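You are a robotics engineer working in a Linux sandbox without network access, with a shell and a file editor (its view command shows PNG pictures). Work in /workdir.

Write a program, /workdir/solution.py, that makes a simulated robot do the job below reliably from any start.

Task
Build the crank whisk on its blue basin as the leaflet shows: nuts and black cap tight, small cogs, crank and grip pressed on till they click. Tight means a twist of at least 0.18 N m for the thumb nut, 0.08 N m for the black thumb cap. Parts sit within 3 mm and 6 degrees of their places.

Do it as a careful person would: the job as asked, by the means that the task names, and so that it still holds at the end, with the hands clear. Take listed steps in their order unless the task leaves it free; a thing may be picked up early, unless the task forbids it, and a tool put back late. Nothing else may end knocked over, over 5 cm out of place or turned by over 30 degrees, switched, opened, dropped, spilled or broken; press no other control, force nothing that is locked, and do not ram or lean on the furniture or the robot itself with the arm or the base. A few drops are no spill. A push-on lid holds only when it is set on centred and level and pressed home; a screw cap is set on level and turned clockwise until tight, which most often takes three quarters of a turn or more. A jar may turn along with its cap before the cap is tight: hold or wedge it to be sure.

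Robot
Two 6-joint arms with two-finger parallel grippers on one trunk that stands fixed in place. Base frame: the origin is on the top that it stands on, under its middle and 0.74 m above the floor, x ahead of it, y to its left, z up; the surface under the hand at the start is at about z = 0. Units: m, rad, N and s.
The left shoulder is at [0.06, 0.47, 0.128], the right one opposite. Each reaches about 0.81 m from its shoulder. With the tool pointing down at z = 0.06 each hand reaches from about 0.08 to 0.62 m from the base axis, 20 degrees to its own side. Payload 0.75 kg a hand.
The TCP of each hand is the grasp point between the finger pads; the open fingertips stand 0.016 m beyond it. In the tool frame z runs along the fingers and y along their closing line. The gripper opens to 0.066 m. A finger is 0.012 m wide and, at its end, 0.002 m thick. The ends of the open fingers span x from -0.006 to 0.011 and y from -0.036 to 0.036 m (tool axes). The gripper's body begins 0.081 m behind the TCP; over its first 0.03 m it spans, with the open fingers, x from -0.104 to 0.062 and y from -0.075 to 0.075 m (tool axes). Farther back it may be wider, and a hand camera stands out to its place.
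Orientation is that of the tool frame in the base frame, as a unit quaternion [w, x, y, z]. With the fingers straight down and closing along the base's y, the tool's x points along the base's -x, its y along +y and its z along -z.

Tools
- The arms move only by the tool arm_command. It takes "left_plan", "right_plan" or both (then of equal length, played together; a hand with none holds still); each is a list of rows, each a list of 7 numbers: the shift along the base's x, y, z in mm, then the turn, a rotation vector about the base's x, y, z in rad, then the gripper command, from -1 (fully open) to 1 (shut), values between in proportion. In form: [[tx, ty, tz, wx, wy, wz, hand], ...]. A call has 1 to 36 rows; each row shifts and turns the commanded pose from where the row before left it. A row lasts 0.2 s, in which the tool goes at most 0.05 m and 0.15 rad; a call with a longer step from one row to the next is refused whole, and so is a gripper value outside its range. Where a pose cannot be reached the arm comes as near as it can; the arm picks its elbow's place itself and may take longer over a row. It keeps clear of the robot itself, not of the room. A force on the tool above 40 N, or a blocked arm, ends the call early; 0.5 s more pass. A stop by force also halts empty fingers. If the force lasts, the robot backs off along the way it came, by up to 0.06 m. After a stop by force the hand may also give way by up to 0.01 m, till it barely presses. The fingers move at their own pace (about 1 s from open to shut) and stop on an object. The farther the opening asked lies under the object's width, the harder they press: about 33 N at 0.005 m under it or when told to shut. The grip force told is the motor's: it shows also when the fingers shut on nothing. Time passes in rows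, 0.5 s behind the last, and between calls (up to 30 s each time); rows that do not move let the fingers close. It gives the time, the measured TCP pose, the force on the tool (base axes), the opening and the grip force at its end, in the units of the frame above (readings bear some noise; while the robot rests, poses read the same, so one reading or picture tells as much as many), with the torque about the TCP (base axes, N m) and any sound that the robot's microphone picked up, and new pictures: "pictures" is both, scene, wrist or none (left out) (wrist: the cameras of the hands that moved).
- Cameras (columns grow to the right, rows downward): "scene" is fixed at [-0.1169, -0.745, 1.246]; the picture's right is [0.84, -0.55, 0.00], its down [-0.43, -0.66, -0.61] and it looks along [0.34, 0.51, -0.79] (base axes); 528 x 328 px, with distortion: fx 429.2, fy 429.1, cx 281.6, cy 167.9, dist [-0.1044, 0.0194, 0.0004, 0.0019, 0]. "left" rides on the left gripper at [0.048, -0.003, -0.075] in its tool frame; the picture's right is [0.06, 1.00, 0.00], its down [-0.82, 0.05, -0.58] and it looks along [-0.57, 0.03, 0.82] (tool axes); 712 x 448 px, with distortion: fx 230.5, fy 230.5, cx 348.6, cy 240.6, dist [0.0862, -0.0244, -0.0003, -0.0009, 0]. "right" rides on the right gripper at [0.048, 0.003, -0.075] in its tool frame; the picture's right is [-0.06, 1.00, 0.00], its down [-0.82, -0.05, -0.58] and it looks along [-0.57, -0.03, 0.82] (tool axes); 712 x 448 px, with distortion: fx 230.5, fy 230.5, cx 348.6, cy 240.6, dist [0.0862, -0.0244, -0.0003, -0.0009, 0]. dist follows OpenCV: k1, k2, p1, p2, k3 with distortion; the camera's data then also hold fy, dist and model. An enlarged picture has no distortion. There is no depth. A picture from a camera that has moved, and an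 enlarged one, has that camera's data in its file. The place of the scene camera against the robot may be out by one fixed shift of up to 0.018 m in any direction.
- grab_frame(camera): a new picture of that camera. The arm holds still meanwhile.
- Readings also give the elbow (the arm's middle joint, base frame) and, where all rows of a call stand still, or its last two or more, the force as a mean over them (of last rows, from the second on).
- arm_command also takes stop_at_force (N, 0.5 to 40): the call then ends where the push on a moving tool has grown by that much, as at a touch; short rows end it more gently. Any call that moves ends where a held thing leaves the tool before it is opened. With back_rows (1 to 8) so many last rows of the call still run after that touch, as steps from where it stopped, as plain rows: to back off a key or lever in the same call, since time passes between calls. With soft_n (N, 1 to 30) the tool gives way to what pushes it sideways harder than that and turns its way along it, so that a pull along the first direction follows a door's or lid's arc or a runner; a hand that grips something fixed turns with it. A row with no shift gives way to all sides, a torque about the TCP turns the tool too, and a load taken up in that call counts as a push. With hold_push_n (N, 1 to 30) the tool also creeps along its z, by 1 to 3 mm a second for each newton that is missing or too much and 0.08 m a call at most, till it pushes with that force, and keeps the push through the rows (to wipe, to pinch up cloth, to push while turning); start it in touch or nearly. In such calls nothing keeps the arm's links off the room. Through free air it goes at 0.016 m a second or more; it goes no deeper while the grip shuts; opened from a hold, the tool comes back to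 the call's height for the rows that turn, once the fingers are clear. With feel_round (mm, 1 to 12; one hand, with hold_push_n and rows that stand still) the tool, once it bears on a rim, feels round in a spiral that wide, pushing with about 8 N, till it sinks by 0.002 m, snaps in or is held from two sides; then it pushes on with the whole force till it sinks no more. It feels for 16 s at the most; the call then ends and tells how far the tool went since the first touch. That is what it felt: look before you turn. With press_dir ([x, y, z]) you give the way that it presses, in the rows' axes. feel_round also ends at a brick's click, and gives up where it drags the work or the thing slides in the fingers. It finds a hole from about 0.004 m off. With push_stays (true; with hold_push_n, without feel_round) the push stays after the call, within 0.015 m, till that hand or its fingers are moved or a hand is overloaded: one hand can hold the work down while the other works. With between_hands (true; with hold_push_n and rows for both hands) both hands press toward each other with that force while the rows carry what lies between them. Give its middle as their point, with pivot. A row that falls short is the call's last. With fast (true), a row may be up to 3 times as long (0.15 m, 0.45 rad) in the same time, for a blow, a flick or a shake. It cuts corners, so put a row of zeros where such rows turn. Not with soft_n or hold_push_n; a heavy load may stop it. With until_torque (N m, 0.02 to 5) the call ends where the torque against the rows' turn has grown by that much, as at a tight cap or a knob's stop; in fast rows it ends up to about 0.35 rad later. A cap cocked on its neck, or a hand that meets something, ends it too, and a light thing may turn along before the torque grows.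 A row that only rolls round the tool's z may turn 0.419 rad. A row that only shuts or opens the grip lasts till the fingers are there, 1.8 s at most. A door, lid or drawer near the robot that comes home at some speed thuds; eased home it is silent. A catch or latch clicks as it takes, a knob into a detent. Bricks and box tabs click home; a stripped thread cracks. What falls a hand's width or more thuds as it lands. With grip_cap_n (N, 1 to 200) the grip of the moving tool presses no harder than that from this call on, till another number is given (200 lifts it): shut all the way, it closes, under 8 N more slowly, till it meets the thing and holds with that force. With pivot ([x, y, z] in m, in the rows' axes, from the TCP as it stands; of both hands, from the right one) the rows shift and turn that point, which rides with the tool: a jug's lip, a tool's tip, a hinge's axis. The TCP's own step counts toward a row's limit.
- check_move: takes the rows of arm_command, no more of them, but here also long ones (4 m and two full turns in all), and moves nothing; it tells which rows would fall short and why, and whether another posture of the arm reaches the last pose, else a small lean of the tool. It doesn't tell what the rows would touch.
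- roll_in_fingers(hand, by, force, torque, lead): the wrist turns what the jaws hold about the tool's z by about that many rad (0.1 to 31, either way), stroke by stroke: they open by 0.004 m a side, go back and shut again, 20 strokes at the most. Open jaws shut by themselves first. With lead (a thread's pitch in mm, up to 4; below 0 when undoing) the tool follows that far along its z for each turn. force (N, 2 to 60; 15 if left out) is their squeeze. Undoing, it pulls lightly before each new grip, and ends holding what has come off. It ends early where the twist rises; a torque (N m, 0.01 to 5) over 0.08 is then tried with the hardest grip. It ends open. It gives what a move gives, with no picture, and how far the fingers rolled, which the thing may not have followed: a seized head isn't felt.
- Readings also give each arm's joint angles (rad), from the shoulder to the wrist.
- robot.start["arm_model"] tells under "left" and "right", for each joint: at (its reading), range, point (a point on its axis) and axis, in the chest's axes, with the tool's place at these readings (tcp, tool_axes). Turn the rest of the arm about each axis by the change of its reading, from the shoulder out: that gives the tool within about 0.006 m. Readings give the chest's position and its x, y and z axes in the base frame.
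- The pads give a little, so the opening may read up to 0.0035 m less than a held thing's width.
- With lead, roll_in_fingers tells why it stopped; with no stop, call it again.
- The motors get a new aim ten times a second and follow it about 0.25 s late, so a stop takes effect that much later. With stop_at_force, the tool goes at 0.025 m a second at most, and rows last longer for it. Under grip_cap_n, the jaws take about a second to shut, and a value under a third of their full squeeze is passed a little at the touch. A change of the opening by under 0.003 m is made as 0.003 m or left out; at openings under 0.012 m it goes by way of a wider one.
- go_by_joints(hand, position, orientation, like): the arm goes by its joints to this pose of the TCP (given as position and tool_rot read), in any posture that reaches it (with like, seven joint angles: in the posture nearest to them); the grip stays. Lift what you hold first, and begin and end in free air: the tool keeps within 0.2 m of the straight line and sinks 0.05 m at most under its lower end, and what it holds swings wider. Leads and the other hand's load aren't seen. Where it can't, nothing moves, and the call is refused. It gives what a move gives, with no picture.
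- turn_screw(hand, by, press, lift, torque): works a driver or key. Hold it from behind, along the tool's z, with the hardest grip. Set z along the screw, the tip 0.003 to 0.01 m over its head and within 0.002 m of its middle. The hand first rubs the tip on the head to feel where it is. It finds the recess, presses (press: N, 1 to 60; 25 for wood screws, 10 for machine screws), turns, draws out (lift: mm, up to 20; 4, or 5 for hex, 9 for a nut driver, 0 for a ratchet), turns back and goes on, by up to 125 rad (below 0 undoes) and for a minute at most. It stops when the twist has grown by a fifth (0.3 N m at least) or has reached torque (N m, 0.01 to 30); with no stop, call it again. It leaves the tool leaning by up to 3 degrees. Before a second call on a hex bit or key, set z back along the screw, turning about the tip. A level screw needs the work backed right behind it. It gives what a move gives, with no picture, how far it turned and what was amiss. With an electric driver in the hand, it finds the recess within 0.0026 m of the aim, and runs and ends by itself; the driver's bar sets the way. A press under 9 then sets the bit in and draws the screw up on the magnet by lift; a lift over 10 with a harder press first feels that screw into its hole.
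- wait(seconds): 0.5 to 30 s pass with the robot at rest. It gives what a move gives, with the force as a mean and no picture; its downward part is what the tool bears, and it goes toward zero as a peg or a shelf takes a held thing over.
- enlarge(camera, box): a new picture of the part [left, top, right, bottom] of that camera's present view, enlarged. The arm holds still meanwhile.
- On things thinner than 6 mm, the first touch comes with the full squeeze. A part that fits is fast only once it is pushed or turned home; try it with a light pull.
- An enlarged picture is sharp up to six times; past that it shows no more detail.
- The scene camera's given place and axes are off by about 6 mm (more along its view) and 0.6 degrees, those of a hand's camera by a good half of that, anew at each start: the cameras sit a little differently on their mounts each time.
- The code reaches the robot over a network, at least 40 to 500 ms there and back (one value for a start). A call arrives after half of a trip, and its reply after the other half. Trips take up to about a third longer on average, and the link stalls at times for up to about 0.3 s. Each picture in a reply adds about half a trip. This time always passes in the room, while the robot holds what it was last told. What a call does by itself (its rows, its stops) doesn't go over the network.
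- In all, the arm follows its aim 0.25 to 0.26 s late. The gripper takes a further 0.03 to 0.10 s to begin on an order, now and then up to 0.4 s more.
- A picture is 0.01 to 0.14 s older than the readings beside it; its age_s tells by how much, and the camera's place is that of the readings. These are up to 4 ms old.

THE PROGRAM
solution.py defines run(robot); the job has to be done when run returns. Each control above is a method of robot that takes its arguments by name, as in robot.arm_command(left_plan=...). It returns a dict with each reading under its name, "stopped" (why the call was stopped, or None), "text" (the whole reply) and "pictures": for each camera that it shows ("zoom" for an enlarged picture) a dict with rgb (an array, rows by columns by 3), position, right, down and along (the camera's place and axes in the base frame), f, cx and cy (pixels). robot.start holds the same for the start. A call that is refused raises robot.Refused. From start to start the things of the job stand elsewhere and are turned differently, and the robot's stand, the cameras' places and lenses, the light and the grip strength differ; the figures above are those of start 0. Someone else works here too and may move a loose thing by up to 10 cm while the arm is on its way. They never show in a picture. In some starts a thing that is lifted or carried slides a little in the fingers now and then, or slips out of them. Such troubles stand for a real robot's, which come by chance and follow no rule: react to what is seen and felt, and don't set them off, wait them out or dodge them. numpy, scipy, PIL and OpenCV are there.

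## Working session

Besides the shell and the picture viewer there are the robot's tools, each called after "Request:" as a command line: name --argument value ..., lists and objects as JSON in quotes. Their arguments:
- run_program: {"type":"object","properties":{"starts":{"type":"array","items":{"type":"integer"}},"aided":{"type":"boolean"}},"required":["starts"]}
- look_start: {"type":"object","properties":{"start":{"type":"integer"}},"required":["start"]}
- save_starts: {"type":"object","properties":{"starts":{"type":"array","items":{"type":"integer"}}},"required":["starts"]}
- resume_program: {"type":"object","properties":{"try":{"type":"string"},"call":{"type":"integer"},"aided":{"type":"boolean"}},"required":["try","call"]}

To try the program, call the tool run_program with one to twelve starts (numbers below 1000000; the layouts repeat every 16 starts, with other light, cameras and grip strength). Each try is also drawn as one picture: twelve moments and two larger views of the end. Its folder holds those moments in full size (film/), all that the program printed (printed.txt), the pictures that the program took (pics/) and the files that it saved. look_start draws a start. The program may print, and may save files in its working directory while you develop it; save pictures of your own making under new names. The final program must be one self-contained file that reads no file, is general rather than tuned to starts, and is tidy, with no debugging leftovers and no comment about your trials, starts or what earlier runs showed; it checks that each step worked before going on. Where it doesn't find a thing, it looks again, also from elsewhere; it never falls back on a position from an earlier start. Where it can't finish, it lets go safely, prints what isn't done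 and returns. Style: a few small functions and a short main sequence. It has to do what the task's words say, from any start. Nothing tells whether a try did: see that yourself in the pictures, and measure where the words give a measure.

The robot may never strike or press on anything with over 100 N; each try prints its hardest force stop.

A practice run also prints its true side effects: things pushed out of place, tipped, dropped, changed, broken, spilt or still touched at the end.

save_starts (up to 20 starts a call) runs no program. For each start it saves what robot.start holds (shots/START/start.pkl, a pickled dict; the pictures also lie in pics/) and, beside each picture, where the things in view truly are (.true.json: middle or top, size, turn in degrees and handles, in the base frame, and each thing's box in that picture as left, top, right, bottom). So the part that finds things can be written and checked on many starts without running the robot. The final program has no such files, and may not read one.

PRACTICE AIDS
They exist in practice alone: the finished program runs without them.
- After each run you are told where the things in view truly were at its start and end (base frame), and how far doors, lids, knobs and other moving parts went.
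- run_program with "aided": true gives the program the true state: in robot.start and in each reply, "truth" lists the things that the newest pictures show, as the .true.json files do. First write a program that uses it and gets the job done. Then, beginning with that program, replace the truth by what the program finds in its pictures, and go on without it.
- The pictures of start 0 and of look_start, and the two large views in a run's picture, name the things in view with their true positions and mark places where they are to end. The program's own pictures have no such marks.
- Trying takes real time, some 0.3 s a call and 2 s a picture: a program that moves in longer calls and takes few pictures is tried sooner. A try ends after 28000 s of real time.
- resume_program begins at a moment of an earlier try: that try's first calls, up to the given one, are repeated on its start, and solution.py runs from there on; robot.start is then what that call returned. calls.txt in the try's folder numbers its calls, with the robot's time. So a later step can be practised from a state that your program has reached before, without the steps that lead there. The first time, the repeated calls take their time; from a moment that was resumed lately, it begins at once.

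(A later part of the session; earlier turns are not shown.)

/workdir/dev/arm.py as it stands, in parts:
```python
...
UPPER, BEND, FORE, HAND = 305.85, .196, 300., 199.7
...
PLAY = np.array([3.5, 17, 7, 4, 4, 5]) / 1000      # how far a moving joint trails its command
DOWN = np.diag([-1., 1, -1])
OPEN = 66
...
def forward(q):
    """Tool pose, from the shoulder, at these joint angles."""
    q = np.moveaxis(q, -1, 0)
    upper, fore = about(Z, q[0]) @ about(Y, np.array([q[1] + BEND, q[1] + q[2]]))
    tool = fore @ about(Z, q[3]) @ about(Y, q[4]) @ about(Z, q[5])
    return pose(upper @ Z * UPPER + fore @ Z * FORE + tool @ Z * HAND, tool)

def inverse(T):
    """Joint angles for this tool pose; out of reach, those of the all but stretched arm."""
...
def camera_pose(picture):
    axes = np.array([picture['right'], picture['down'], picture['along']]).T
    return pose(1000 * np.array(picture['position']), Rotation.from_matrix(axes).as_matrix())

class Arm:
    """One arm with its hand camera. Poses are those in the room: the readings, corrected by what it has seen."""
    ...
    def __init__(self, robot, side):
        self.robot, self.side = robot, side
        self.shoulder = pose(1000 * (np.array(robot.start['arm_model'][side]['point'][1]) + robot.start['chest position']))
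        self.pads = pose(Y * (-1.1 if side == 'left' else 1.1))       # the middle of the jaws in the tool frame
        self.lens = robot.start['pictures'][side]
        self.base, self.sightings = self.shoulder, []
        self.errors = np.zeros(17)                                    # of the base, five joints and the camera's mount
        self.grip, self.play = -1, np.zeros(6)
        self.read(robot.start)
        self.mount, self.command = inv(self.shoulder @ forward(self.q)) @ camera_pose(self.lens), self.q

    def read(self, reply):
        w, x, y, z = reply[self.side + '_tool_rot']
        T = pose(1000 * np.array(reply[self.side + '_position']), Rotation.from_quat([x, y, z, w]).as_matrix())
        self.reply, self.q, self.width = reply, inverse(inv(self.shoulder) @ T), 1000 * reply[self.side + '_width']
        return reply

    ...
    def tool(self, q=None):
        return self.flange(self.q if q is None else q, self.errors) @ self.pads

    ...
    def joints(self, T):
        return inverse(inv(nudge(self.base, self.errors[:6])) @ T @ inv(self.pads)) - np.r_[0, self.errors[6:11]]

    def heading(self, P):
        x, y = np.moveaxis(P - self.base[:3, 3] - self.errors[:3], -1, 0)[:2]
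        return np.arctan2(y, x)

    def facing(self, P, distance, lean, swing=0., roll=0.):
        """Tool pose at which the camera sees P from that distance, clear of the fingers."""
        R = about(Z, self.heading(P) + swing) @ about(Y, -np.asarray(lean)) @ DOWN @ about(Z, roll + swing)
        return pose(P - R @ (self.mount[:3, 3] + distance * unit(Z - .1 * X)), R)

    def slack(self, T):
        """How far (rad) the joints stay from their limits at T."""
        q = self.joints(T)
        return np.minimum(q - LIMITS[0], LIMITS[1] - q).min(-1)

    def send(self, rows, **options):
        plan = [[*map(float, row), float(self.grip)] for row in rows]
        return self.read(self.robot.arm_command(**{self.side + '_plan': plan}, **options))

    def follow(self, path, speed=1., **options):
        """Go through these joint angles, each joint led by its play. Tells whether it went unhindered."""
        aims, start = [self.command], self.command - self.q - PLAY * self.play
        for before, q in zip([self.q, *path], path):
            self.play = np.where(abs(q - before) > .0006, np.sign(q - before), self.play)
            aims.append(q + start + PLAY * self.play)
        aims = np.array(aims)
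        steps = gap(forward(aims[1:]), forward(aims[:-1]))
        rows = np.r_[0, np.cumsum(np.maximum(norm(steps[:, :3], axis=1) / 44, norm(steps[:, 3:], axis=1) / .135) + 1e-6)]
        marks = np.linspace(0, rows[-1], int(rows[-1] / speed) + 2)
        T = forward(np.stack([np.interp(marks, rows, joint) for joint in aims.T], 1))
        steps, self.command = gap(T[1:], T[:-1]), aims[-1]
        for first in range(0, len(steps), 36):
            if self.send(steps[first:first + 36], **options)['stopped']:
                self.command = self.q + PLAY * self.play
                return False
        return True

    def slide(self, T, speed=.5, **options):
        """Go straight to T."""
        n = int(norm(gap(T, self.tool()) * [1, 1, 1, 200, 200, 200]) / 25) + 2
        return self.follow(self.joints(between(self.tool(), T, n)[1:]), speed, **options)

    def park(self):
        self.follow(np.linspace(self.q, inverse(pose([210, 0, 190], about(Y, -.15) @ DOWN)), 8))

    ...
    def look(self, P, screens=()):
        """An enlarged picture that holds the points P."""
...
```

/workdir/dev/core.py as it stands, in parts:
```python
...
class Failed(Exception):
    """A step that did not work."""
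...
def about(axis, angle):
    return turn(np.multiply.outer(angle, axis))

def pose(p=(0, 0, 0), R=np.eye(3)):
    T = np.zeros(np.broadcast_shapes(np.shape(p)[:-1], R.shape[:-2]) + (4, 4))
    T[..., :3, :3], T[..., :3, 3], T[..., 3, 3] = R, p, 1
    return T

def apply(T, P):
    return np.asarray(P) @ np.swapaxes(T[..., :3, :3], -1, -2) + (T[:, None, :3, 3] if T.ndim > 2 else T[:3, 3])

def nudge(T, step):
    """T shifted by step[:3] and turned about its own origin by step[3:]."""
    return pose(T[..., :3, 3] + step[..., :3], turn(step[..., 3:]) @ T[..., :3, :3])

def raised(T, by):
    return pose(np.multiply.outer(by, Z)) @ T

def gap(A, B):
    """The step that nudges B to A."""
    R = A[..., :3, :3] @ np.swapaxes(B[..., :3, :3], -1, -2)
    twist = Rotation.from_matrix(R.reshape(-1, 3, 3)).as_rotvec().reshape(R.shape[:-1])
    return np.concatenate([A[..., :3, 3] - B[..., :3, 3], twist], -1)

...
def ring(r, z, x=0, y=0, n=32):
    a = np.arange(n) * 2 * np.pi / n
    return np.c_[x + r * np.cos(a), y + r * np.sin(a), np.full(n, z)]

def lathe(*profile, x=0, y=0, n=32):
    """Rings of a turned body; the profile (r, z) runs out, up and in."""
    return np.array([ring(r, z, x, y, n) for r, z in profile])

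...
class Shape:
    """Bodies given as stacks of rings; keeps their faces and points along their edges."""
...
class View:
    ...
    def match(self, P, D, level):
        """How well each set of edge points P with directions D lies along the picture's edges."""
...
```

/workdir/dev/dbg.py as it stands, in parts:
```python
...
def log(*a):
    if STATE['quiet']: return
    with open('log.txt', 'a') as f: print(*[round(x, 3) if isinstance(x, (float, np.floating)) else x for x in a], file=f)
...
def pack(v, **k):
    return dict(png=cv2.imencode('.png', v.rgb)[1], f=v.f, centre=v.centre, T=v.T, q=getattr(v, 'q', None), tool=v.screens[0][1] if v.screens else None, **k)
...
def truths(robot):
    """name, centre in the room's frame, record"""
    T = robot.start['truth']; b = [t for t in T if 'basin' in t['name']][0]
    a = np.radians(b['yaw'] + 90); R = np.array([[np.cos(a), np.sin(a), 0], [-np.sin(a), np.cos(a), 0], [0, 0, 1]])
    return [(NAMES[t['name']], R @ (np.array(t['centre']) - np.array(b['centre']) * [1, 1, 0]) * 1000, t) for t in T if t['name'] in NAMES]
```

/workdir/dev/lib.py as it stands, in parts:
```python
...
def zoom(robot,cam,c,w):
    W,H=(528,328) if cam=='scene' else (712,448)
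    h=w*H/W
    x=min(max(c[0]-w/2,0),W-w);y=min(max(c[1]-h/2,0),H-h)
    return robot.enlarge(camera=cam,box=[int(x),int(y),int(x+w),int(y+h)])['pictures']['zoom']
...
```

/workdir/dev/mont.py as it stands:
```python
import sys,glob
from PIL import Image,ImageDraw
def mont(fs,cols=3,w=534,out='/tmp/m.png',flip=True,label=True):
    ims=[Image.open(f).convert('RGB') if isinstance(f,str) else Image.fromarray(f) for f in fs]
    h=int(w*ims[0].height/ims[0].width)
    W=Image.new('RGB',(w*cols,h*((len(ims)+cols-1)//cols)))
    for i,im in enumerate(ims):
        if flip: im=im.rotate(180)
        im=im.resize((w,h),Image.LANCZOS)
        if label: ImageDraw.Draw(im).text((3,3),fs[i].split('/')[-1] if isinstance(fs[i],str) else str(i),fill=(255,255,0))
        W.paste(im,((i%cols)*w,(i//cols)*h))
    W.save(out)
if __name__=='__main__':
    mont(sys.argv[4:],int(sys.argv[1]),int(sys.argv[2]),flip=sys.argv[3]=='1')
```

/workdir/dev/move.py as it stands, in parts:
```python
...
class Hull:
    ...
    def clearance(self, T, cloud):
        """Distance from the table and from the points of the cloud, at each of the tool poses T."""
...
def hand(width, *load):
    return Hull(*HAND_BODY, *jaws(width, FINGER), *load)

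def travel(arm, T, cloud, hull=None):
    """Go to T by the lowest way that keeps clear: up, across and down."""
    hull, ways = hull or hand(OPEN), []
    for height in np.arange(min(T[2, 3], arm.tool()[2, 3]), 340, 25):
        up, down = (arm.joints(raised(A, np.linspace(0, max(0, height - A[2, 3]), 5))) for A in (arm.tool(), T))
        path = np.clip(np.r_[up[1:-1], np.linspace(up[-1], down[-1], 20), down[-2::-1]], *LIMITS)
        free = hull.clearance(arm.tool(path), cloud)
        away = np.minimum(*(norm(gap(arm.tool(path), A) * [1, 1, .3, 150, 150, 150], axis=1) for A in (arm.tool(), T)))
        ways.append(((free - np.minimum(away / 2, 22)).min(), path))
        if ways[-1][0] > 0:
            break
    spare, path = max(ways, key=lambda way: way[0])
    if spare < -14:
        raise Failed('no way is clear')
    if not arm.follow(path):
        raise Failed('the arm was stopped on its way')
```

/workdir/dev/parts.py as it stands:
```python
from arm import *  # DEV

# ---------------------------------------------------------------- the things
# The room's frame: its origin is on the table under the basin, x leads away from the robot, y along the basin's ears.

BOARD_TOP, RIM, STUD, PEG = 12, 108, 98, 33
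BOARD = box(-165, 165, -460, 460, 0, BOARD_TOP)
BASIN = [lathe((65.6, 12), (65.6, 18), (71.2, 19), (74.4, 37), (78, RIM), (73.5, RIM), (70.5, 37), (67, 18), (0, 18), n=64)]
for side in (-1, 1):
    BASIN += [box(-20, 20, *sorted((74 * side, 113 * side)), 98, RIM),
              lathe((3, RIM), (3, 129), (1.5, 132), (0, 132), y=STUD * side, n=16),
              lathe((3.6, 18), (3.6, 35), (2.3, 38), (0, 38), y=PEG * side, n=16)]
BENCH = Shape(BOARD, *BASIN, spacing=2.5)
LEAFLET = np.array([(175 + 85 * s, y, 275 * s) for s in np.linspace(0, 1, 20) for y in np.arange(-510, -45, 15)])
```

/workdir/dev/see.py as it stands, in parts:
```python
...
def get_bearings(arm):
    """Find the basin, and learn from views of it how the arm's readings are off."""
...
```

View /workdir/runs/011_start11/film.png

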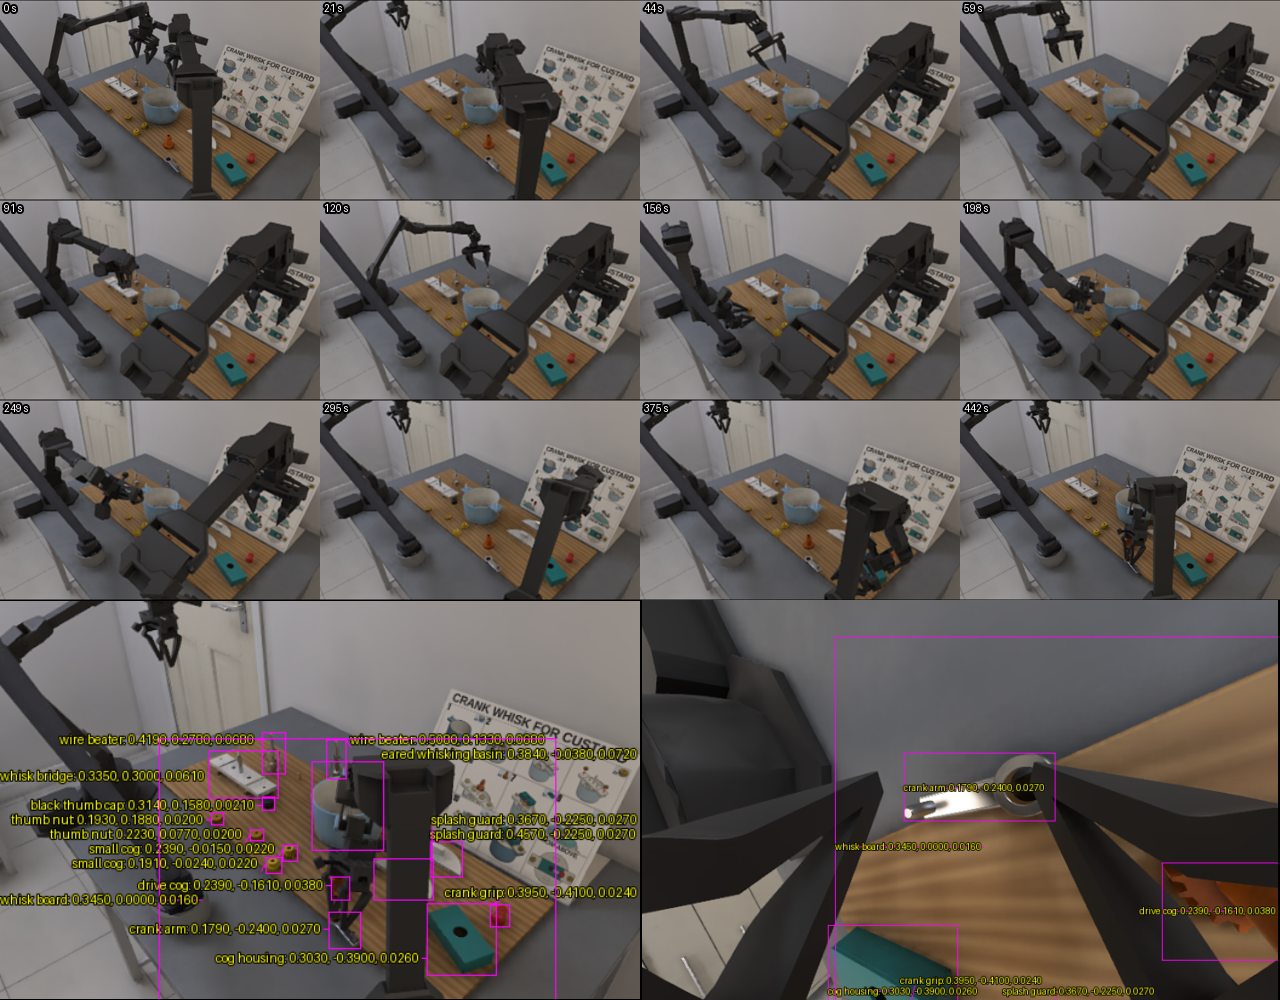

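```bash
cd /workdir; ls runs/011_start11/film runs/011_start11/pics | head -30 | tr '\n' ' '; python dev/mont.py 3 600 0 shots/3/pics/000_scene.png shots/7/pics/000_scene.png shots/15/pics/000_scene.png shots/13/pics/000_scene.png shots/9/pics/000_scene.png runs/011_start14/film/*1[01]*scene*; tail -22 runs/011_start11/calls.txt | tr '\n' ';'
```

```text
runs/011_start11/film: 00_0s.png 01_21s.png 02_44s.png 03_59s.png 04_91s.png 05_120s.png 06_156s.png 07_198s.png 08_249s.png 09_295s.png 10_375s.png 11_442s.png  runs/011_start11/pics: 000_left.json 000_left.png 000_right.json 000_right.png 000_scene.json 000_scene.png 005_zoom.json 005_zoom.png 009_zoom.json 009_zoom.png 010_zoom.json 010_zoom.png 012_zoom.json 012_zoom.png 015_zoom.json 296 416.8 s enlarge;297 417.8 s arm_command;298 418.7 s arm_command;299 418.8 s enlarge;300 419.8 s arm_command;301 420.7 s arm_command;302 420.9 s enlarge;303 421.9 s arm_command;304 423.0 s arm_command;305 423.9 s arm_command;306 424.0 s enlarge;307 428.0 s arm_command;308 428.9 s arm_command;309 429.8 s arm_command;310 429.9 s enlarge;311 431.2 s arm_command;312 432.1 s arm_command;313 432.2 s enlarge;314 437.8 s arm_command;315 438.7 s arm_command;316 438.9 s enlarge;317 441.5 s arm_command;Traceback (most recent call last):
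  File "/workdir/dev/mont.py", line 14, in <module>
    mont(sys.argv[4:],int(sys.argv[1]),int(sys.argv[2]),flip=sys.argv[3]=='1')
    ~~~~^^^^^^^^^^^^^^^^^^^^^^^^^^^^^^^^^^^^^^^^^^^^^^^^^^^^^^^^^^^^^^^^^^^^^^
  File "/workdir/dev/mont.py", line 4, in mont
    ims=[Image.open(f).convert('RGB') if isinstance(f,str) else Image.fromarray(f) for f in fs]
         ~~~~~~~~~~^^^
    fp = builtins.open(filename, "rb")
FileNotFoundError: [Errno 2] No such file or directory: 'runs/011_start14/film/*1[01]*scene*'
```

View /tmp/m.png

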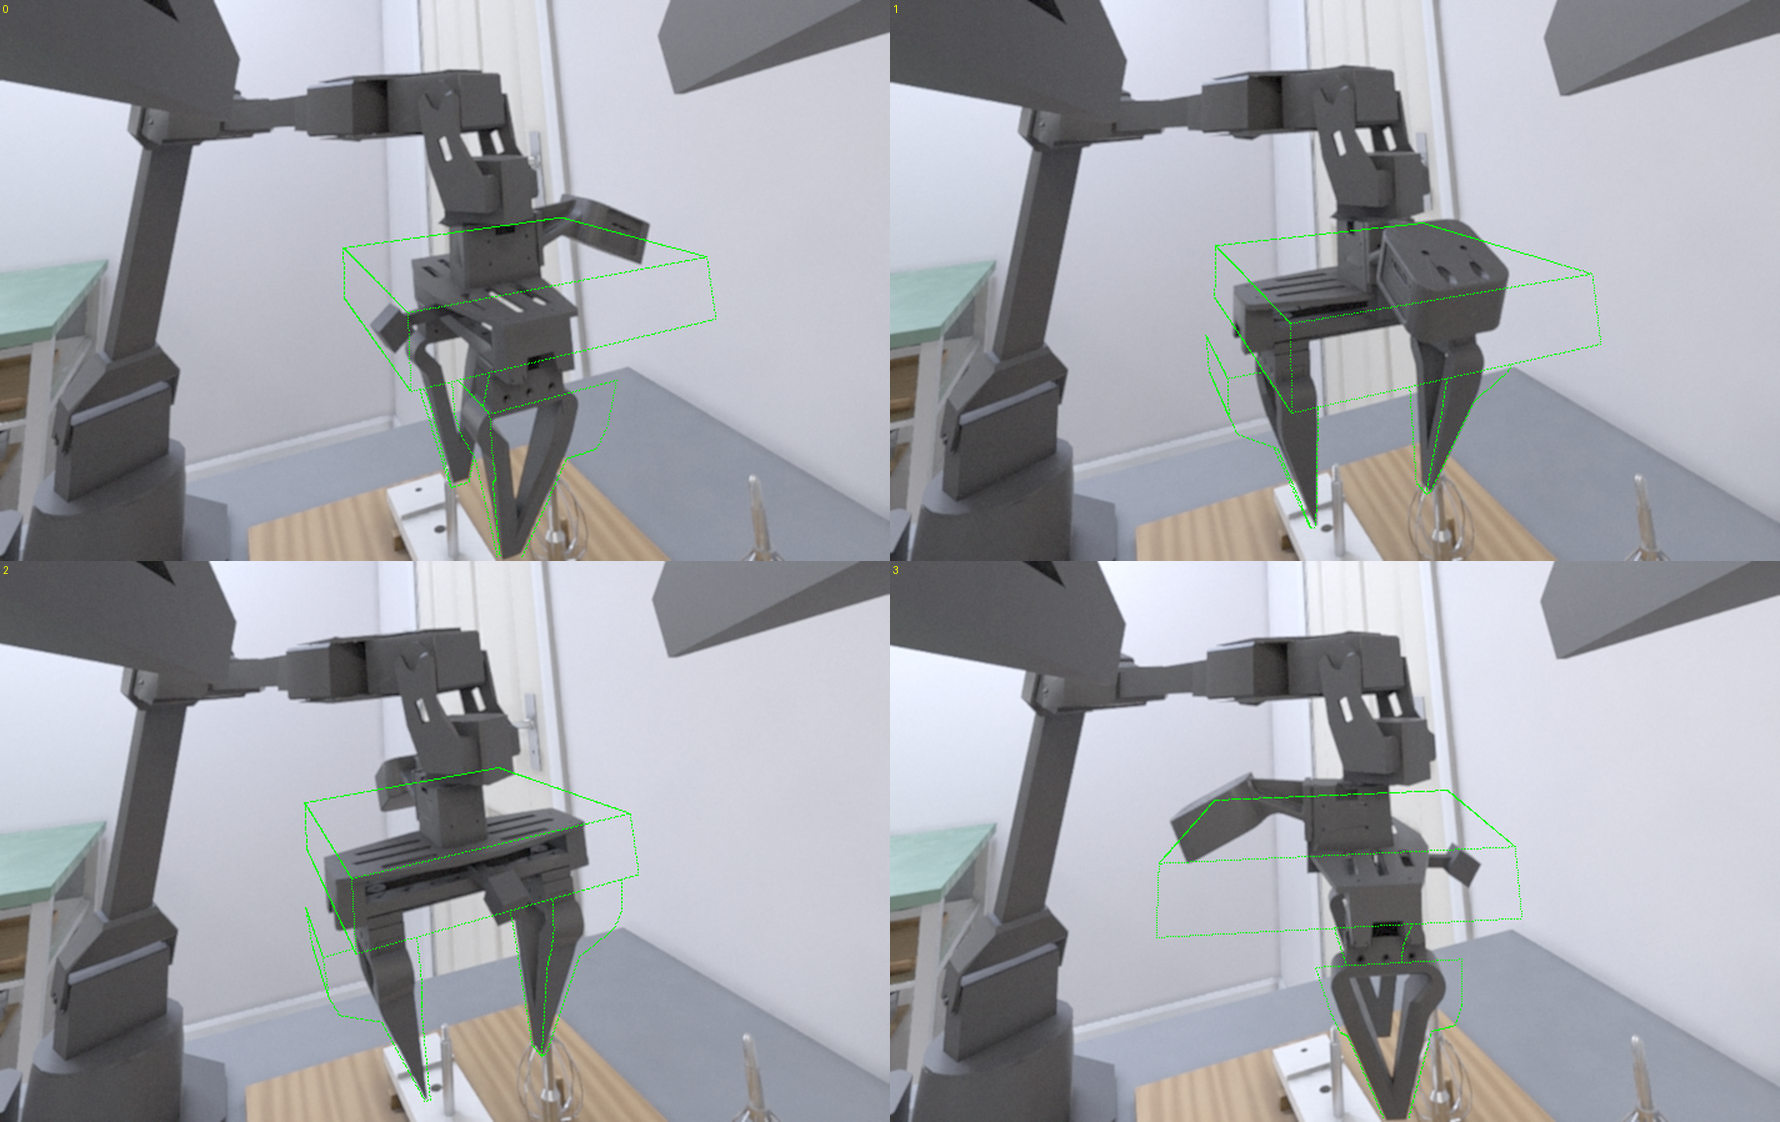

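```bash
cd /workdir; python dev/mont.py 3 500 0 shots/3/pics/000_scene.png shots/7/pics/000_scene.png shots/15/pics/000_scene.png shots/13/pics/000_scene.png runs/011_start11/film/06* runs/011_start14/film/11*; cat > /tmp/a.py <<'E'
import sys; sys.path.insert(0,'/workdir/dev')
from arm import *
import json,glob,pickle
for st in (11,14):
  for f in sorted(glob.glob(f'/workdir/runs/011_start{st}/pics/*zoom.json'))[22:]:
    p=json.load(open(f)); T=camera_pose(p)
    d=pickle.load(open(f'/workdir/shots/{st}/start.pkl','rb'))
    class Rb: start=d
    out=[]
    for s in ('left','right'):
        a=Arm(Rb,s); out.append(inverse(inv(a.shoulder)@T@inv(a.mount)))
    q=min(out,key=lambda q:-q[2])
    if st==14 or 100<int(f.split('/')[-1][:3])<135 or int(f.split('/')[-1][:3])>285: print(st,f.split('/')[-1][:3],q,(T@inv(a.mount))[:3,3].round())
E
python /tmp/a.py
```

```text
11 102 [-1.02  0.75  0.9   0.58  1.53  1.33] [437.  68. 117.]
11 106 [-0.2   0.59  1.27 -1.03  1.36  1.8 ] [529. 202. 149.]
11 110 [-0.87  0.1   1.94  0.55  0.52  2.11] [407. 145. 132.]
11 113 [-0.49  0.4   1.31 -0.35  1.2   2.63] [487. 173. 152.]
11 117 [-1.88  0.43  2.02  1.16  1.36 -2.42] [129.  93.  63.]
11 120 [-1.78  0.52  1.76  1.01  1.51 -2.4 ] [148.  72.  77.]
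11 123 [-1.38 -0.07  2.11  1.16  0.48 -2.22] [226.  44. 186.]
11 127 [-1.18  0.04  1.77  0.34  1.11  0.55] [270. 116. 165.]
11 132 [-1.26  0.27  1.63 -0.02  1.17  1.74] [190.  54. 104.]
11 286 [-0.05  0.06  2.52  0.43  1.72 -2.64] [ 134. -391.  100.]
11 289 [-0.07  0.06  2.33  0.44  2.18 -2.66] [ 160. -408.  187.]
11 292 [-0.07  0.06  2.33  0.44  2.18 -2.66] [ 161. -409.  187.]
11 295 [-0.05  0.16  2.22  0.48  2.18 -2.65] [ 192. -401.  181.]
11 298 [-0.05  0.16  2.22  0.49  2.19 -2.65] [ 193. -400.  182.]
11 302 [-0.05  0.1   2.25  0.47  2.14 -2.77] [ 185. -401.  179.]
11 306 [-0.09 -0.11  2.24  0.54  1.83 -3.05] [ 218. -384.  161.]
11 311 [-0.89 -0.76  2.59  0.87  1.83 -2.22] [ 203. -412.  201.]
11 314 [-0.98 -0.45  2.19  0.61  2.18 -2.48] [ 183. -487.  260.]
11 317 [-0.96 -0.45  2.19  0.6   2.18 -2.47] [ 182. -485.  260.]
11 320 [-0.98 -0.45  2.2   0.6   2.19 -2.48] [ 181. -486.  259.]
11 323 [ 0.03  0.23  2.62  2.23  1.89 -3.05] [ 361. -311.  211.]
11 326 [ 0.89 -0.27  3.04  3.04  1.83 -2.69] [ 200. -268.  272.]
11 329 [ 0.9  -0.28  3.05  3.06  1.83 -2.69] [ 199. -268.  272.]
11 332 [ 0.89 -0.28  3.05  3.04  1.84 -2.67] [ 200. -269.  272.]
11 336 [ 0.89 -0.29  3.05  3.05  1.82 -2.67] [ 201. -269.  271.]
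11 339 [ 0.85 -0.29  3.05  3.06  1.82 -2.66] [ 208. -275.  273.]
11 342 [ 0.84 -0.29  3.05  3.05  1.82 -2.66] [ 210. -277.  273.]
11 346 [ 0.8  -0.76  3.01  3.05  1.05 -2.57] [ 227. -278.  270.]
11 350 [-0.76 -0.23  2.56  1.44  2.18 -0.18] [ 251. -428.  291.]
11 353 [-0.64 -0.13  2.55  1.53  2.19 -0.24] [ 267. -420.  289.]
11 357 [ 0.94  0.59  1.27 -0.31  2.19  1.29] [ 306. -219.  144.]
14 063 [-0.53  0.89  0.8  -0.37  1.01 -0.8 ] [594.  82.  69.]
14 066 [-0.49  0.9   0.74 -0.39  1.05 -0.77] [612.  98.  85.]
14 070 [-0.49  0.9   0.72 -0.39  1.06 -0.77] [612.  97.  88.]
14 073 [-0.49  0.9   0.72 -0.39  1.06 -0.78] [613.  97.  90.]
14 076 [-0.49  0.9   0.73 -0.39  1.06 -0.78] [612.  97.  89.]
14 080 [-0.5   0.9   0.72 -0.38  1.06 -0.78] [612.  97.  89.]
14 083 [-0.5   0.9   0.72 -0.38  1.06 -0.78] [612.  96.  89.]
14 087 [-2.19  0.08  2.65  1.5   1.34 -2.75] [ 97. 185. 101.]
14 091 [-1.85  0.57  1.7   0.87  1.87 -2.51] [116. 124. 100.]
14 095 [-1.05  0.23  1.62 -0.4   1.49  0.71] [178. 101. 145.]
14 099 [-1.97  0.11  2.03  0.7   1.25  1.  ] [ 47. 129. 101.]
14 104 [-0.54 -0.18  2.68 -1.46  1.01  2.39] [171. 206.  98.]
14 107 [-1.    0.59  1.37 -0.36  1.99  2.75] [199. 140. 105.]
14 113 [-1.67  0.37  2.1   0.48  1.88 -2.75] [132. 280.  93.]
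14 117 [-0.71 -0.56  2.49  0.02  1.29 -1.48] [183. 371. 108.]
14 120 [-0.94 -0.49  2.52  0.12  1.32 -1.42] [163. 369.  94.]
14 126 [-1.27  0.18  2.07  0.16  1.68  1.85] [151. 283.  87.]
14 129 [ 0.35 -0.03  2.52 -0.69  1.58  2.73] [205. 390. 100.]
14 133 [-0.48 -0.03  2.23 -0.26  1.62  2.83] [190. 347. 105.]
14 138 [-1.44 -0.11  2.55  0.54  1.58 -2.34] [ 175. -545.   94.]
14 141 [ 0.4   0.12  2.34 -0.15  1.64 -2.04] [ 184. -451.   72.]
14 145 [-1.12 -0.7   2.51  0.58  1.3  -1.52] [ 223. -565.  154.]
14 148 [-0.28 -0.49  2.53  0.27  1.36 -1.03] [ 201. -457.  100.]
14 152 [-1.14  0.11  2.41  0.65  1.45  0.03] [ 234. -560.   65.]
14 155 [-0.44  0.09  2.12  0.14  1.43  1.8 ] [ 284. -543.   69.]
14 158 [ 1.43 -0.29  2.62 -0.62  1.64  2.72] [ 184. -420.  118.]
14 163 [ 0.59 -0.44  2.7  -0.73  1.37  2.47] [ 211. -525.   96.]
14 167 [ 0.56 -0.41  2.75 -0.9   1.32  2.69] [ 227. -543.   96.]
14 170 [ 0.48 -0.18  2.69 -0.85  1.44  2.74] [ 211. -559.   94.]
14 174 [ 0.48 -0.33  2.36 -0.96  2.19  2.37] [ 195. -550.  266.]
14 177 [-0.95 -0.54  2.46 -3.07  0.38  3.09] [ 275. -781.  323.]
```

View /tmp/m.png

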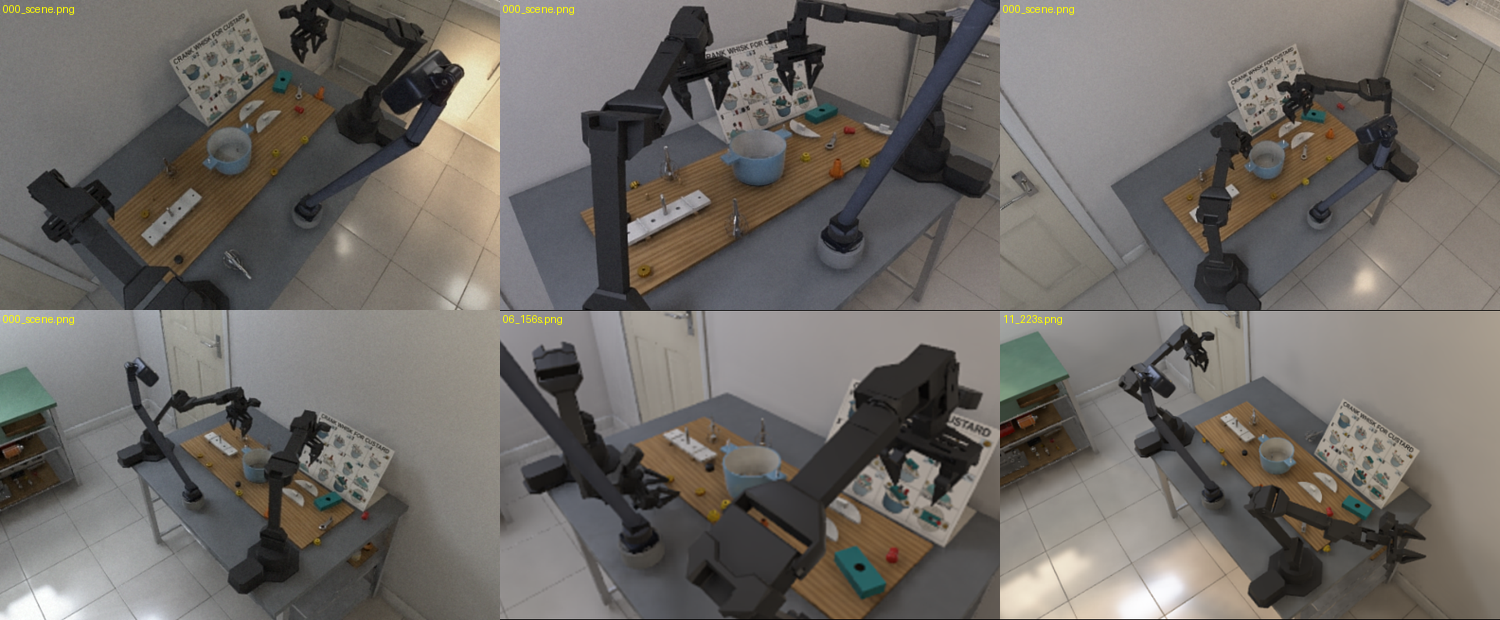

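```bash
cd /workdir; cat > solution.py <<'E'
import sys; sys.path.insert(0,'/workdir/dev')
from see import *
def run(robot):
    L,R=Arm(robot,'left'),Arm(robot,'right')
    L.park();R.park(); a=L
    rng=np.random.default_rng(0); out=[]
    while len(out)<300:
        P=np.array([rng.uniform(0,300),rng.uniform(-50,600),rng.uniform(20,150)])
        sw=rng.uniform(-3,3); T=pose(P,about(Z,a.heading(P)+sw)@about(Y,-rng.uniform(0,.9))@DOWN@about(Z,rng.uniform(-3,3)))
        if a.slack(T)<0 or (norm(P[:2]-[60,470])>260 and norm(P[:2])>230): continue
        path=np.r_[np.linspace(a.command,a.joints(raised(T,0)),12)]
        W=forward(path); rows=[[*map(float,r),-1] for r in gap(W[1:],W[:-1])]
        try: r=robot.check_move(left_plan=rows)
        except robot.Refused as e: log('refused',e); continue
        out.append((path,{k:v for k,v in r.items() if k!='pictures'}))
    pickle.dump(out,open('probe.pkl','wb'))
    T0=a.tool(); c0=a.command
    for tgt in ([130,470,200],[900,470,300]):
        n=20; d=(np.array(tgt)-T0[:3,3])/n
        r=a.send([[*d,0,0,0]]*n); log(r['stopped'],r['text'][:500],a.tool()[:3,3])
        r=a.send([[*(-d/2),0,0,0]]*n); log(r['stopped'],a.tool()[:3,3],'expected',(T0[:3,3]+tgt)/2)
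        T=a.shoulder@forward(c0); x,y,z,w=Rotation.from_matrix(T[:3,:3]).as_quat()
        r=robot.go_by_joints(hand='left',position=list(T[:3,3]/1000),orientation=[w,x,y,z]); a.read(r); log(r['text'][:300],(a.q-c0)*1000,r['t'])
E
```

```text
(no output)
```

Request:
run_program --starts '[11]'

```text
start 11: the program ran to its end; ended at 80 s after 308 calls; force stops 0; side effects: none; picture: runs/012_start11/film.png
truly, at the start (base frame, m): eared whisking basin middle [0.345, 0.0, 0.072], turned -90.0 degrees; whisk bridge middle [0.335, 0.3, 0.061], turned -90.0 degrees; wire beater middle [0.508, 0.133, 0.068], turned 120.0 degrees; wire beater middle [0.419, 0.278, 0.068], turned -122.0 degrees; splash guard middle [0.457, -0.225, 0.027], turned -90.0 degrees; splash guard middle [0.367, -0.225, 0.027], turned -90.0 degrees; drive cog middle [0.239, -0.16, 0.038], turned 132.0 degrees; cog housing middle [0.303, -0.39, 0.026], turned 68.0 degrees; small cog middle [0.239, -0.015, 0.022], turned -180.0 degrees; thumb nut middle [0.223, 0.077, 0.02], turned 79.0 degrees; small cog middle [0.191, -0.024, 0.022], turned 15.0 degrees; thumb nut middle [0.193, 0.188, 0.02], turned 57.0 degrees; crank arm middle [0.183, -0.24, 0.027], turned -97.0 degrees; black thumb cap middle [0.314, 0.158, 0.021], turned -67.0 degrees; crank grip middle [0.397, -0.415, 0.025], turned 21.0 degrees; whisk board middle [0.345, 0.0, 0.016], turned -90.0 degrees
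truly, at the end (base frame, m): eared whisking basin middle [0.345, 0.0, 0.072], turned -90.0 degrees; whisk bridge middle [0.335, 0.3, 0.061], turned -90.0 degrees; wire beater middle [0.508, 0.133, 0.068], turned 120.0 degrees; wire beater middle [0.419, 0.278, 0.068], turned -122.0 degrees; splash guard middle [0.457, -0.225, 0.027], turned -90.0 degrees; splash guard middle [0.367, -0.225, 0.027], turned -90.0 degrees; drive cog middle [0.239, -0.16, 0.038], turned 132.0 degrees; cog housing middle [0.303, -0.39, 0.026], turned 68.0 degrees; small cog middle [0.239, -0.015, 0.022], turned -180.0 degrees; thumb nut middle [0.223, 0.077, 0.02], turned 79.0 degrees; small cog middle [0.191, -0.024, 0.022], turned 15.0 degrees; thumb nut middle [0.193, 0.188, 0.02], turned 57.0 degrees; black thumb cap middle [0.314, 0.158, 0.021], turned -67.0 degrees; crank grip middle [0.397, -0.415, 0.025], turned 21.0 degrees
```

```bash
cd /workdir/runs/012_start11; grep -v -E '^(left_|right_|chest|t:)' log.txt | cut -c1-400; python - <<'E'
import pickle,re,collections
out=pickle.load(open('probe.pkl','rb'))
print(out[0][1].keys())
c=collections.Counter(re.sub(r'-?[\d.]+','#',r['text']) for p,r in out)
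for t,n in c.most_common(7): print(n,t[:500])
print([r['text'] for p,r in out if 'short' in r['text']][:2])
E
```

```text
None t: 64.9
None [194.8  471.1  262.02] expected [199.65 470.15 263.81]
None t: 73.8
left hand out of reach, approached as far as the arm can: row 10 (row 10: the arm is stretched; short by 0.013 m and 0.0 rad)
None [258.  469.8 317.1] expected [584.65 470.15 313.81]
dict_keys(['stopped', 'text', 'every row is in reach'])
207 every row is in reach
30 left hand would fall short: row #, # (row #: the arm would meet the robot's body; short by # m and # rad; no clear posture reaches the last pose from here)
23 left hand would fall short: row # (row #: the arm would meet the robot's body; short by # m and # rad; no clear posture reaches the last pose from here)
20 left hand would fall short: row # (row #: the arm would meet the robot's body; short by # m and # rad; no clear posture reaches the last pose from here; it does with the tool turned by [#, #, #] rad about the base axes)
7 left hand would fall short: row #, #, #, # (row #: the arm would meet the robot's body; short by # m and # rad; no clear posture reaches the last pose from here)
7 left hand would fall short: row #, #, # (row #: the arm would meet the robot's body; short by # m and # rad; no clear posture reaches the last pose from here)
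3 left hand would fall short: row #, # (row #: the arm would meet the robot's body; short by # m and # rad; no clear posture reaches the last pose from here; it does with the tool turned by [#, #, #] rad about the base axes)
["left hand would fall short: row 10, 11 (row 10: the arm would meet the robot's body; short by 0.017 m and 0.122 rad; no clear posture reaches the last pose from here)", "left hand would fall short: row 10, 11 (row 10: the arm would meet the robot's body; short by 0.012 m and 0.105 rad; no clear posture reaches the last pose from here)"]
```

```bash
cd /workdir/dev; python - <<'E'
s=open('arm.py').read()
a=s.index("    def follow(");b=s.index("    def slide(")
s=s[:a]+'''    def follow(self, path, speed=1., **options):
        """Go through these joint angles, each joint led by its play. Tells whether it went unhindered."""
        aims = [self.q + PLAY * self.play]
        for before, q in zip([self.q, *path], path):
            self.play = np.where(abs(q - before) > .0006, np.sign(q - before), self.play)
            aims += [*np.linspace(aims[-1], q + PLAY * self.play, int(abs(q - before).max() / .1) + 2)[1:]]
        aims = np.array(aims) + SAG
        steps = gap(forward(aims[1:]), forward(aims[:-1]))
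        rows = np.r_[0, np.cumsum(np.maximum(norm(steps[:, :3], axis=1) / 44, norm(steps[:, 3:], axis=1) / .135) + 1e-6)]
        marks = np.linspace(0, rows[-1], int(rows[-1] / speed) + 2)
        T = forward(np.stack([np.interp(marks, rows, joint) for joint in aims.T], 1))
        steps = gap(T[1:], T[:-1])
        return not any(self.send(steps[k:k + 36], **options)['stopped'] for k in range(0, len(steps), 36))

'''+s[b:]
s=s.replace("self.mount, self.command = inv(self.shoulder @ forward(self.q)) @ camera_pose(self.lens), self.q","self.mount = inv(self.shoulder @ forward(self.q)) @ camera_pose(self.lens)")
s=s.replace("DOWN = np.diag","SAG = np.array([0, -4, 9, 0, -10, 0]) / 1000       # and how far the weight holds it off\nDOWN = np.diag")
s=s.replace('''        return self.read(self.robot.arm_command(**{self.side + '_plan': plan}, **options))''','''        self.read(self.robot.arm_command(**{self.side + '_plan': plan}, **options))
        if extra(self.reply): log('    >>', self.reply['t'], extra(self.reply))  # DEV
        return self.reply''')
open('arm.py','w').write(s)
E
cat >> dbg.py <<'E'
def extra(r):
    import re
    return ' | '.join(l for l in r['text'].split('\n') if not re.match(r'(left_|right_|chest |t: |(left|right) joints allow|truth|$)', l))[:500]
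E
cat > /tmp/a.py <<'E'
import sys; sys.path.insert(0,'/workdir/dev')
from move import *
import pickle,re
out=pickle.load(open('/workdir/runs/012_start11/probe.pkl','rb'))
S=pose([60,470,128]); H=hand(66)
def cyl(x,y,r,z0,z1): return np.concatenate([ring(r,z,x,y,16) for z in np.arange(z0,z1+1,15)]+[ring(r/2,z1,x,y,8)])
rows=[]
for path,r in out:
    m=re.search(r'short: row (\d+)',r['text']); k=int(m.group(1)) if m else 11
    q=path[k]; T=(S@forward(q))[None]
    up=S[:3,3]+np.linspace(0,1,20)[:,None]*(about(Z,q[0])@about(Y,q[1]+BEND)@Z*UPPER)
    H.corners_=H.corners
    f=lambda c: H.clearance(raised(T,100),np.float32(c+Z*100))[0]
    rows.append((bool(m),f(cyl(0,0,55,0,75)),f(np.r_[cyl(0,0,40,75,120),cyl(-40,0,30,120,200),cyl(-90,0,30,200,300)]),f(cyl(60,470,90,0,60)),f(cyl(60,470,55,60,150)),f(np.concatenate([up+d for d in ring(30,0,n=6)])),apply(T,H.corners)[...,2].min(),q[2],q[4]))
rows=np.array(rows)
bad=rows[rows[:,0]>0]; good=rows[rows[:,0]==0]
m=bad[:,1:6].min(1); print(np.sort(m).round()); print(bad[np.argsort(-m)][:14])
print(np.sort(good[:,1:6],0)[:12].T.round())
E
python /tmp/a.py
```

```text
[-24. -17. -14. -14. -13. -13. -12. -11. -10. -10. -10. -10.  -9.  -9.  -9.  -9.  -8.  -7.  -7.  -7.  -6.  -6.  -6.  -6.  -6.  -6.  -5.  -5.  -5.  -5.  -4.  -4.  -4.  -4.  -3.  -3.  -3.  -3.  -3.  -2.  -2.  -2.  -2.
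  -2.  -1.  -1.  -1.  -0.  -0.  -0.  -0.   0.   0.   1.   1.   2.   2.   2.   2.   2.   2.   2.   3.   4.   4.   5.   5.   6.   7.   8.   8.   8.   9.   9.   9.   9.  10.  11.  11.  11.  12.  12.  13.  15.  17.  18.
  18.  19.  19.  20.  21.  21.  28.]
[[  1.    40.    40.    27.97  38.1   40.    63.56   2.5    1.38]
 [  1.    40.    40.    21.35  40.    40.    15.85   2.46   1.47]
 [  1.    40.    40.    25.92  20.56  39.98  51.4    2.66   1.06]
 [  1.    40.    40.    20.03  35.31  40.     9.5    2.52   1.19]
 [  1.    40.    40.    19.43  20.16  40.    28.12   2.74   0.81]
 [  1.    40.    40.    19.02  40.    40.    30.85   2.42   1.46]
 [  1.    40.    40.    18.32  32.13  40.    72.24   2.49   1.56]
 [  1.    40.    40.    18.24  34.58  40.    -1.03   2.54   1.13]
 [  1.    40.    40.    16.93  17.5   35.05  -1.46   2.83   0.52]
 [  1.    40.    40.    40.    17.76  15.19 147.08   2.52   1.93]
 [  1.    40.    40.    40.    12.75  30.19 108.73   2.54   1.84]
 [  1.    40.    40.    17.71  12.15  33.1   60.48   2.54   1.44]
 [  1.    40.    40.    11.54  20.54  40.    19.44   2.72   1.11]
 [  1.    40.    40.    17.46  11.35  37.27  -0.94   2.75   1.15]]
[[ -8.  -3.  -1.   1.   8.  12.  12.  15.  22.  22.  22.  24.]
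 [-12. -11.  -5.  -5.  -4.  -3.  -3.  -2.  -2.   0.   2.   3.]
 [ 21.  23.  24.  26.  28.  28.  29.  30.  30.  31.  32.  32.]
 [ -9.  -5.  -5.   2.   4.   5.   7.   8.   8.  11.  13.  14.]
 [ 14.  16.  20.  22.  23.  24.  24.  25.  25.  27.  33.  34.]]
```

```bash
cd /workdir/dev; python - <<'E'
s=open('move.py').read()
s=s.replace('''def travel(''','''def robot_body(arms):
    """Points on the arms' pedestals and on the mast between them."""
    feet = [nudge(arm.base, arm.errors[:6])[:3, 3] * [1, 1, 0] for arm in arms]
    pedestal = [(112, 15), (112, 35), (112, 55), (92, 65), *((74, z) for z in range(70, 200, 20))]
    mast = [ring(58, z, -60 - max(0, z - 100) * .4, 0, 20) for z in range(15, 330, 20)]
    return np.concatenate([*(lathe(*pedestal, n=36) + foot for foot in feet)]).reshape(-1, 3), np.concatenate(mast) + np.mean(feet, 0)

def travel(''')
s=s.replace('''    if not arm.follow(path):
        raise Failed('the arm was stopped on its way')''','''    if not arm.follow(path) or norm(gap(arm.tool(), arm.tool(path[-1]))[:3]) > 25:
        raise Failed('the arm was held up on its way')''')
open('move.py','w').write(s)
E
cat > ../solution.py <<'E'
import sys; sys.path.insert(0,'/workdir/dev')
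from see import *
def run(robot):
    L,R=Arm(robot,'left'),Arm(robot,'right')
    L.park();R.park()
    for a in (R,L):
        get_bearings(a); a.park()
    TR=truths(robot)
    cloud=[Shape(*BASIN,spacing=25).points,LEAFLET,*robot_body((L,R))]
    for n,c,t in TR:
        s=np.array(t['size'])*500
        if t['tilt']>10: s[:]=s.max(); s[2]=(t['foot_top_z'][1]-t['foot_top_z'][0])*500
        cloud.append(apply(pose(c,about(Z,np.radians(t['yaw']+0))),Shape(box(-s[0],s[0],-s[1],s[1],-s[2],s[2]),spacing=10).points))
    cloud=np.float32(np.concatenate(cloud))
    out=[]; rng=np.random.default_rng(0); done=set(); H=hand(66)
    normal=sum(t['tilt']>10 for n,c,t in TR)<=1
    for a in (L,R):
        for i,(n,c,t) in [(99,('basin',np.array([0,0,60.]),dict(size=[.226,.156,.12],tilt=0)))]+list(enumerate(TR)):
            if (c[1]>=0)!=(a is L) or (n in done and normal) or (not normal and t['tilt']<10): continue
            done.add(n); r=max(t['size'])*500
            N=1500; lean=rng.uniform(0,1.25,N)
            sw=rng.uniform(-3,3,N); T=a.facing(c,max(175,r*2+70),lean,sw,-sw+rng.choice([0,0,1.5,-1.5,2.7],N)); T=T[a.slack(T)>.08][:400]; T=T[H.clearance(T,cloud)>22]
            if len(T)<5: continue
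            ch=[T[:,2,2].argmin()]
            for k in range(6): ch.append(norm(T[:,None,:3,2]-T[ch,:3,2],axis=2).min(1).argmax())
            ch.sort(key=lambda k:a.joints(T[k])[5])
            for k in ch:
                try: travel(a,T[k],cloud)
                except Failed as e: log(n,e); continue
                log('  off',gap(a.tool(),T[k])[:3])
                v=a.look(c+(r+8)*np.r_[np.eye(3),-np.eye(3)]); out.append(pack(v,name=n,i=i,c=c,t=t))
                if n=='basin':
                    for P in ([0,98,120],[0,-98,120],[0,33,28],[0,-33,28]):
                        v=a.look(P+25*np.r_[np.eye(3),-np.eye(3)]); out.append(pack(v,name=n,i=i,c=c,t=t,extra=1))
            log(n,len(T),a.reply['t'])
            pickle.dump(out,open('views.pkl','wb'))
        travel(a,a.tool(inverse(pose([210,0,190],about(Y,-.15)@DOWN))),cloud)
E
```

```text
(no output)
```

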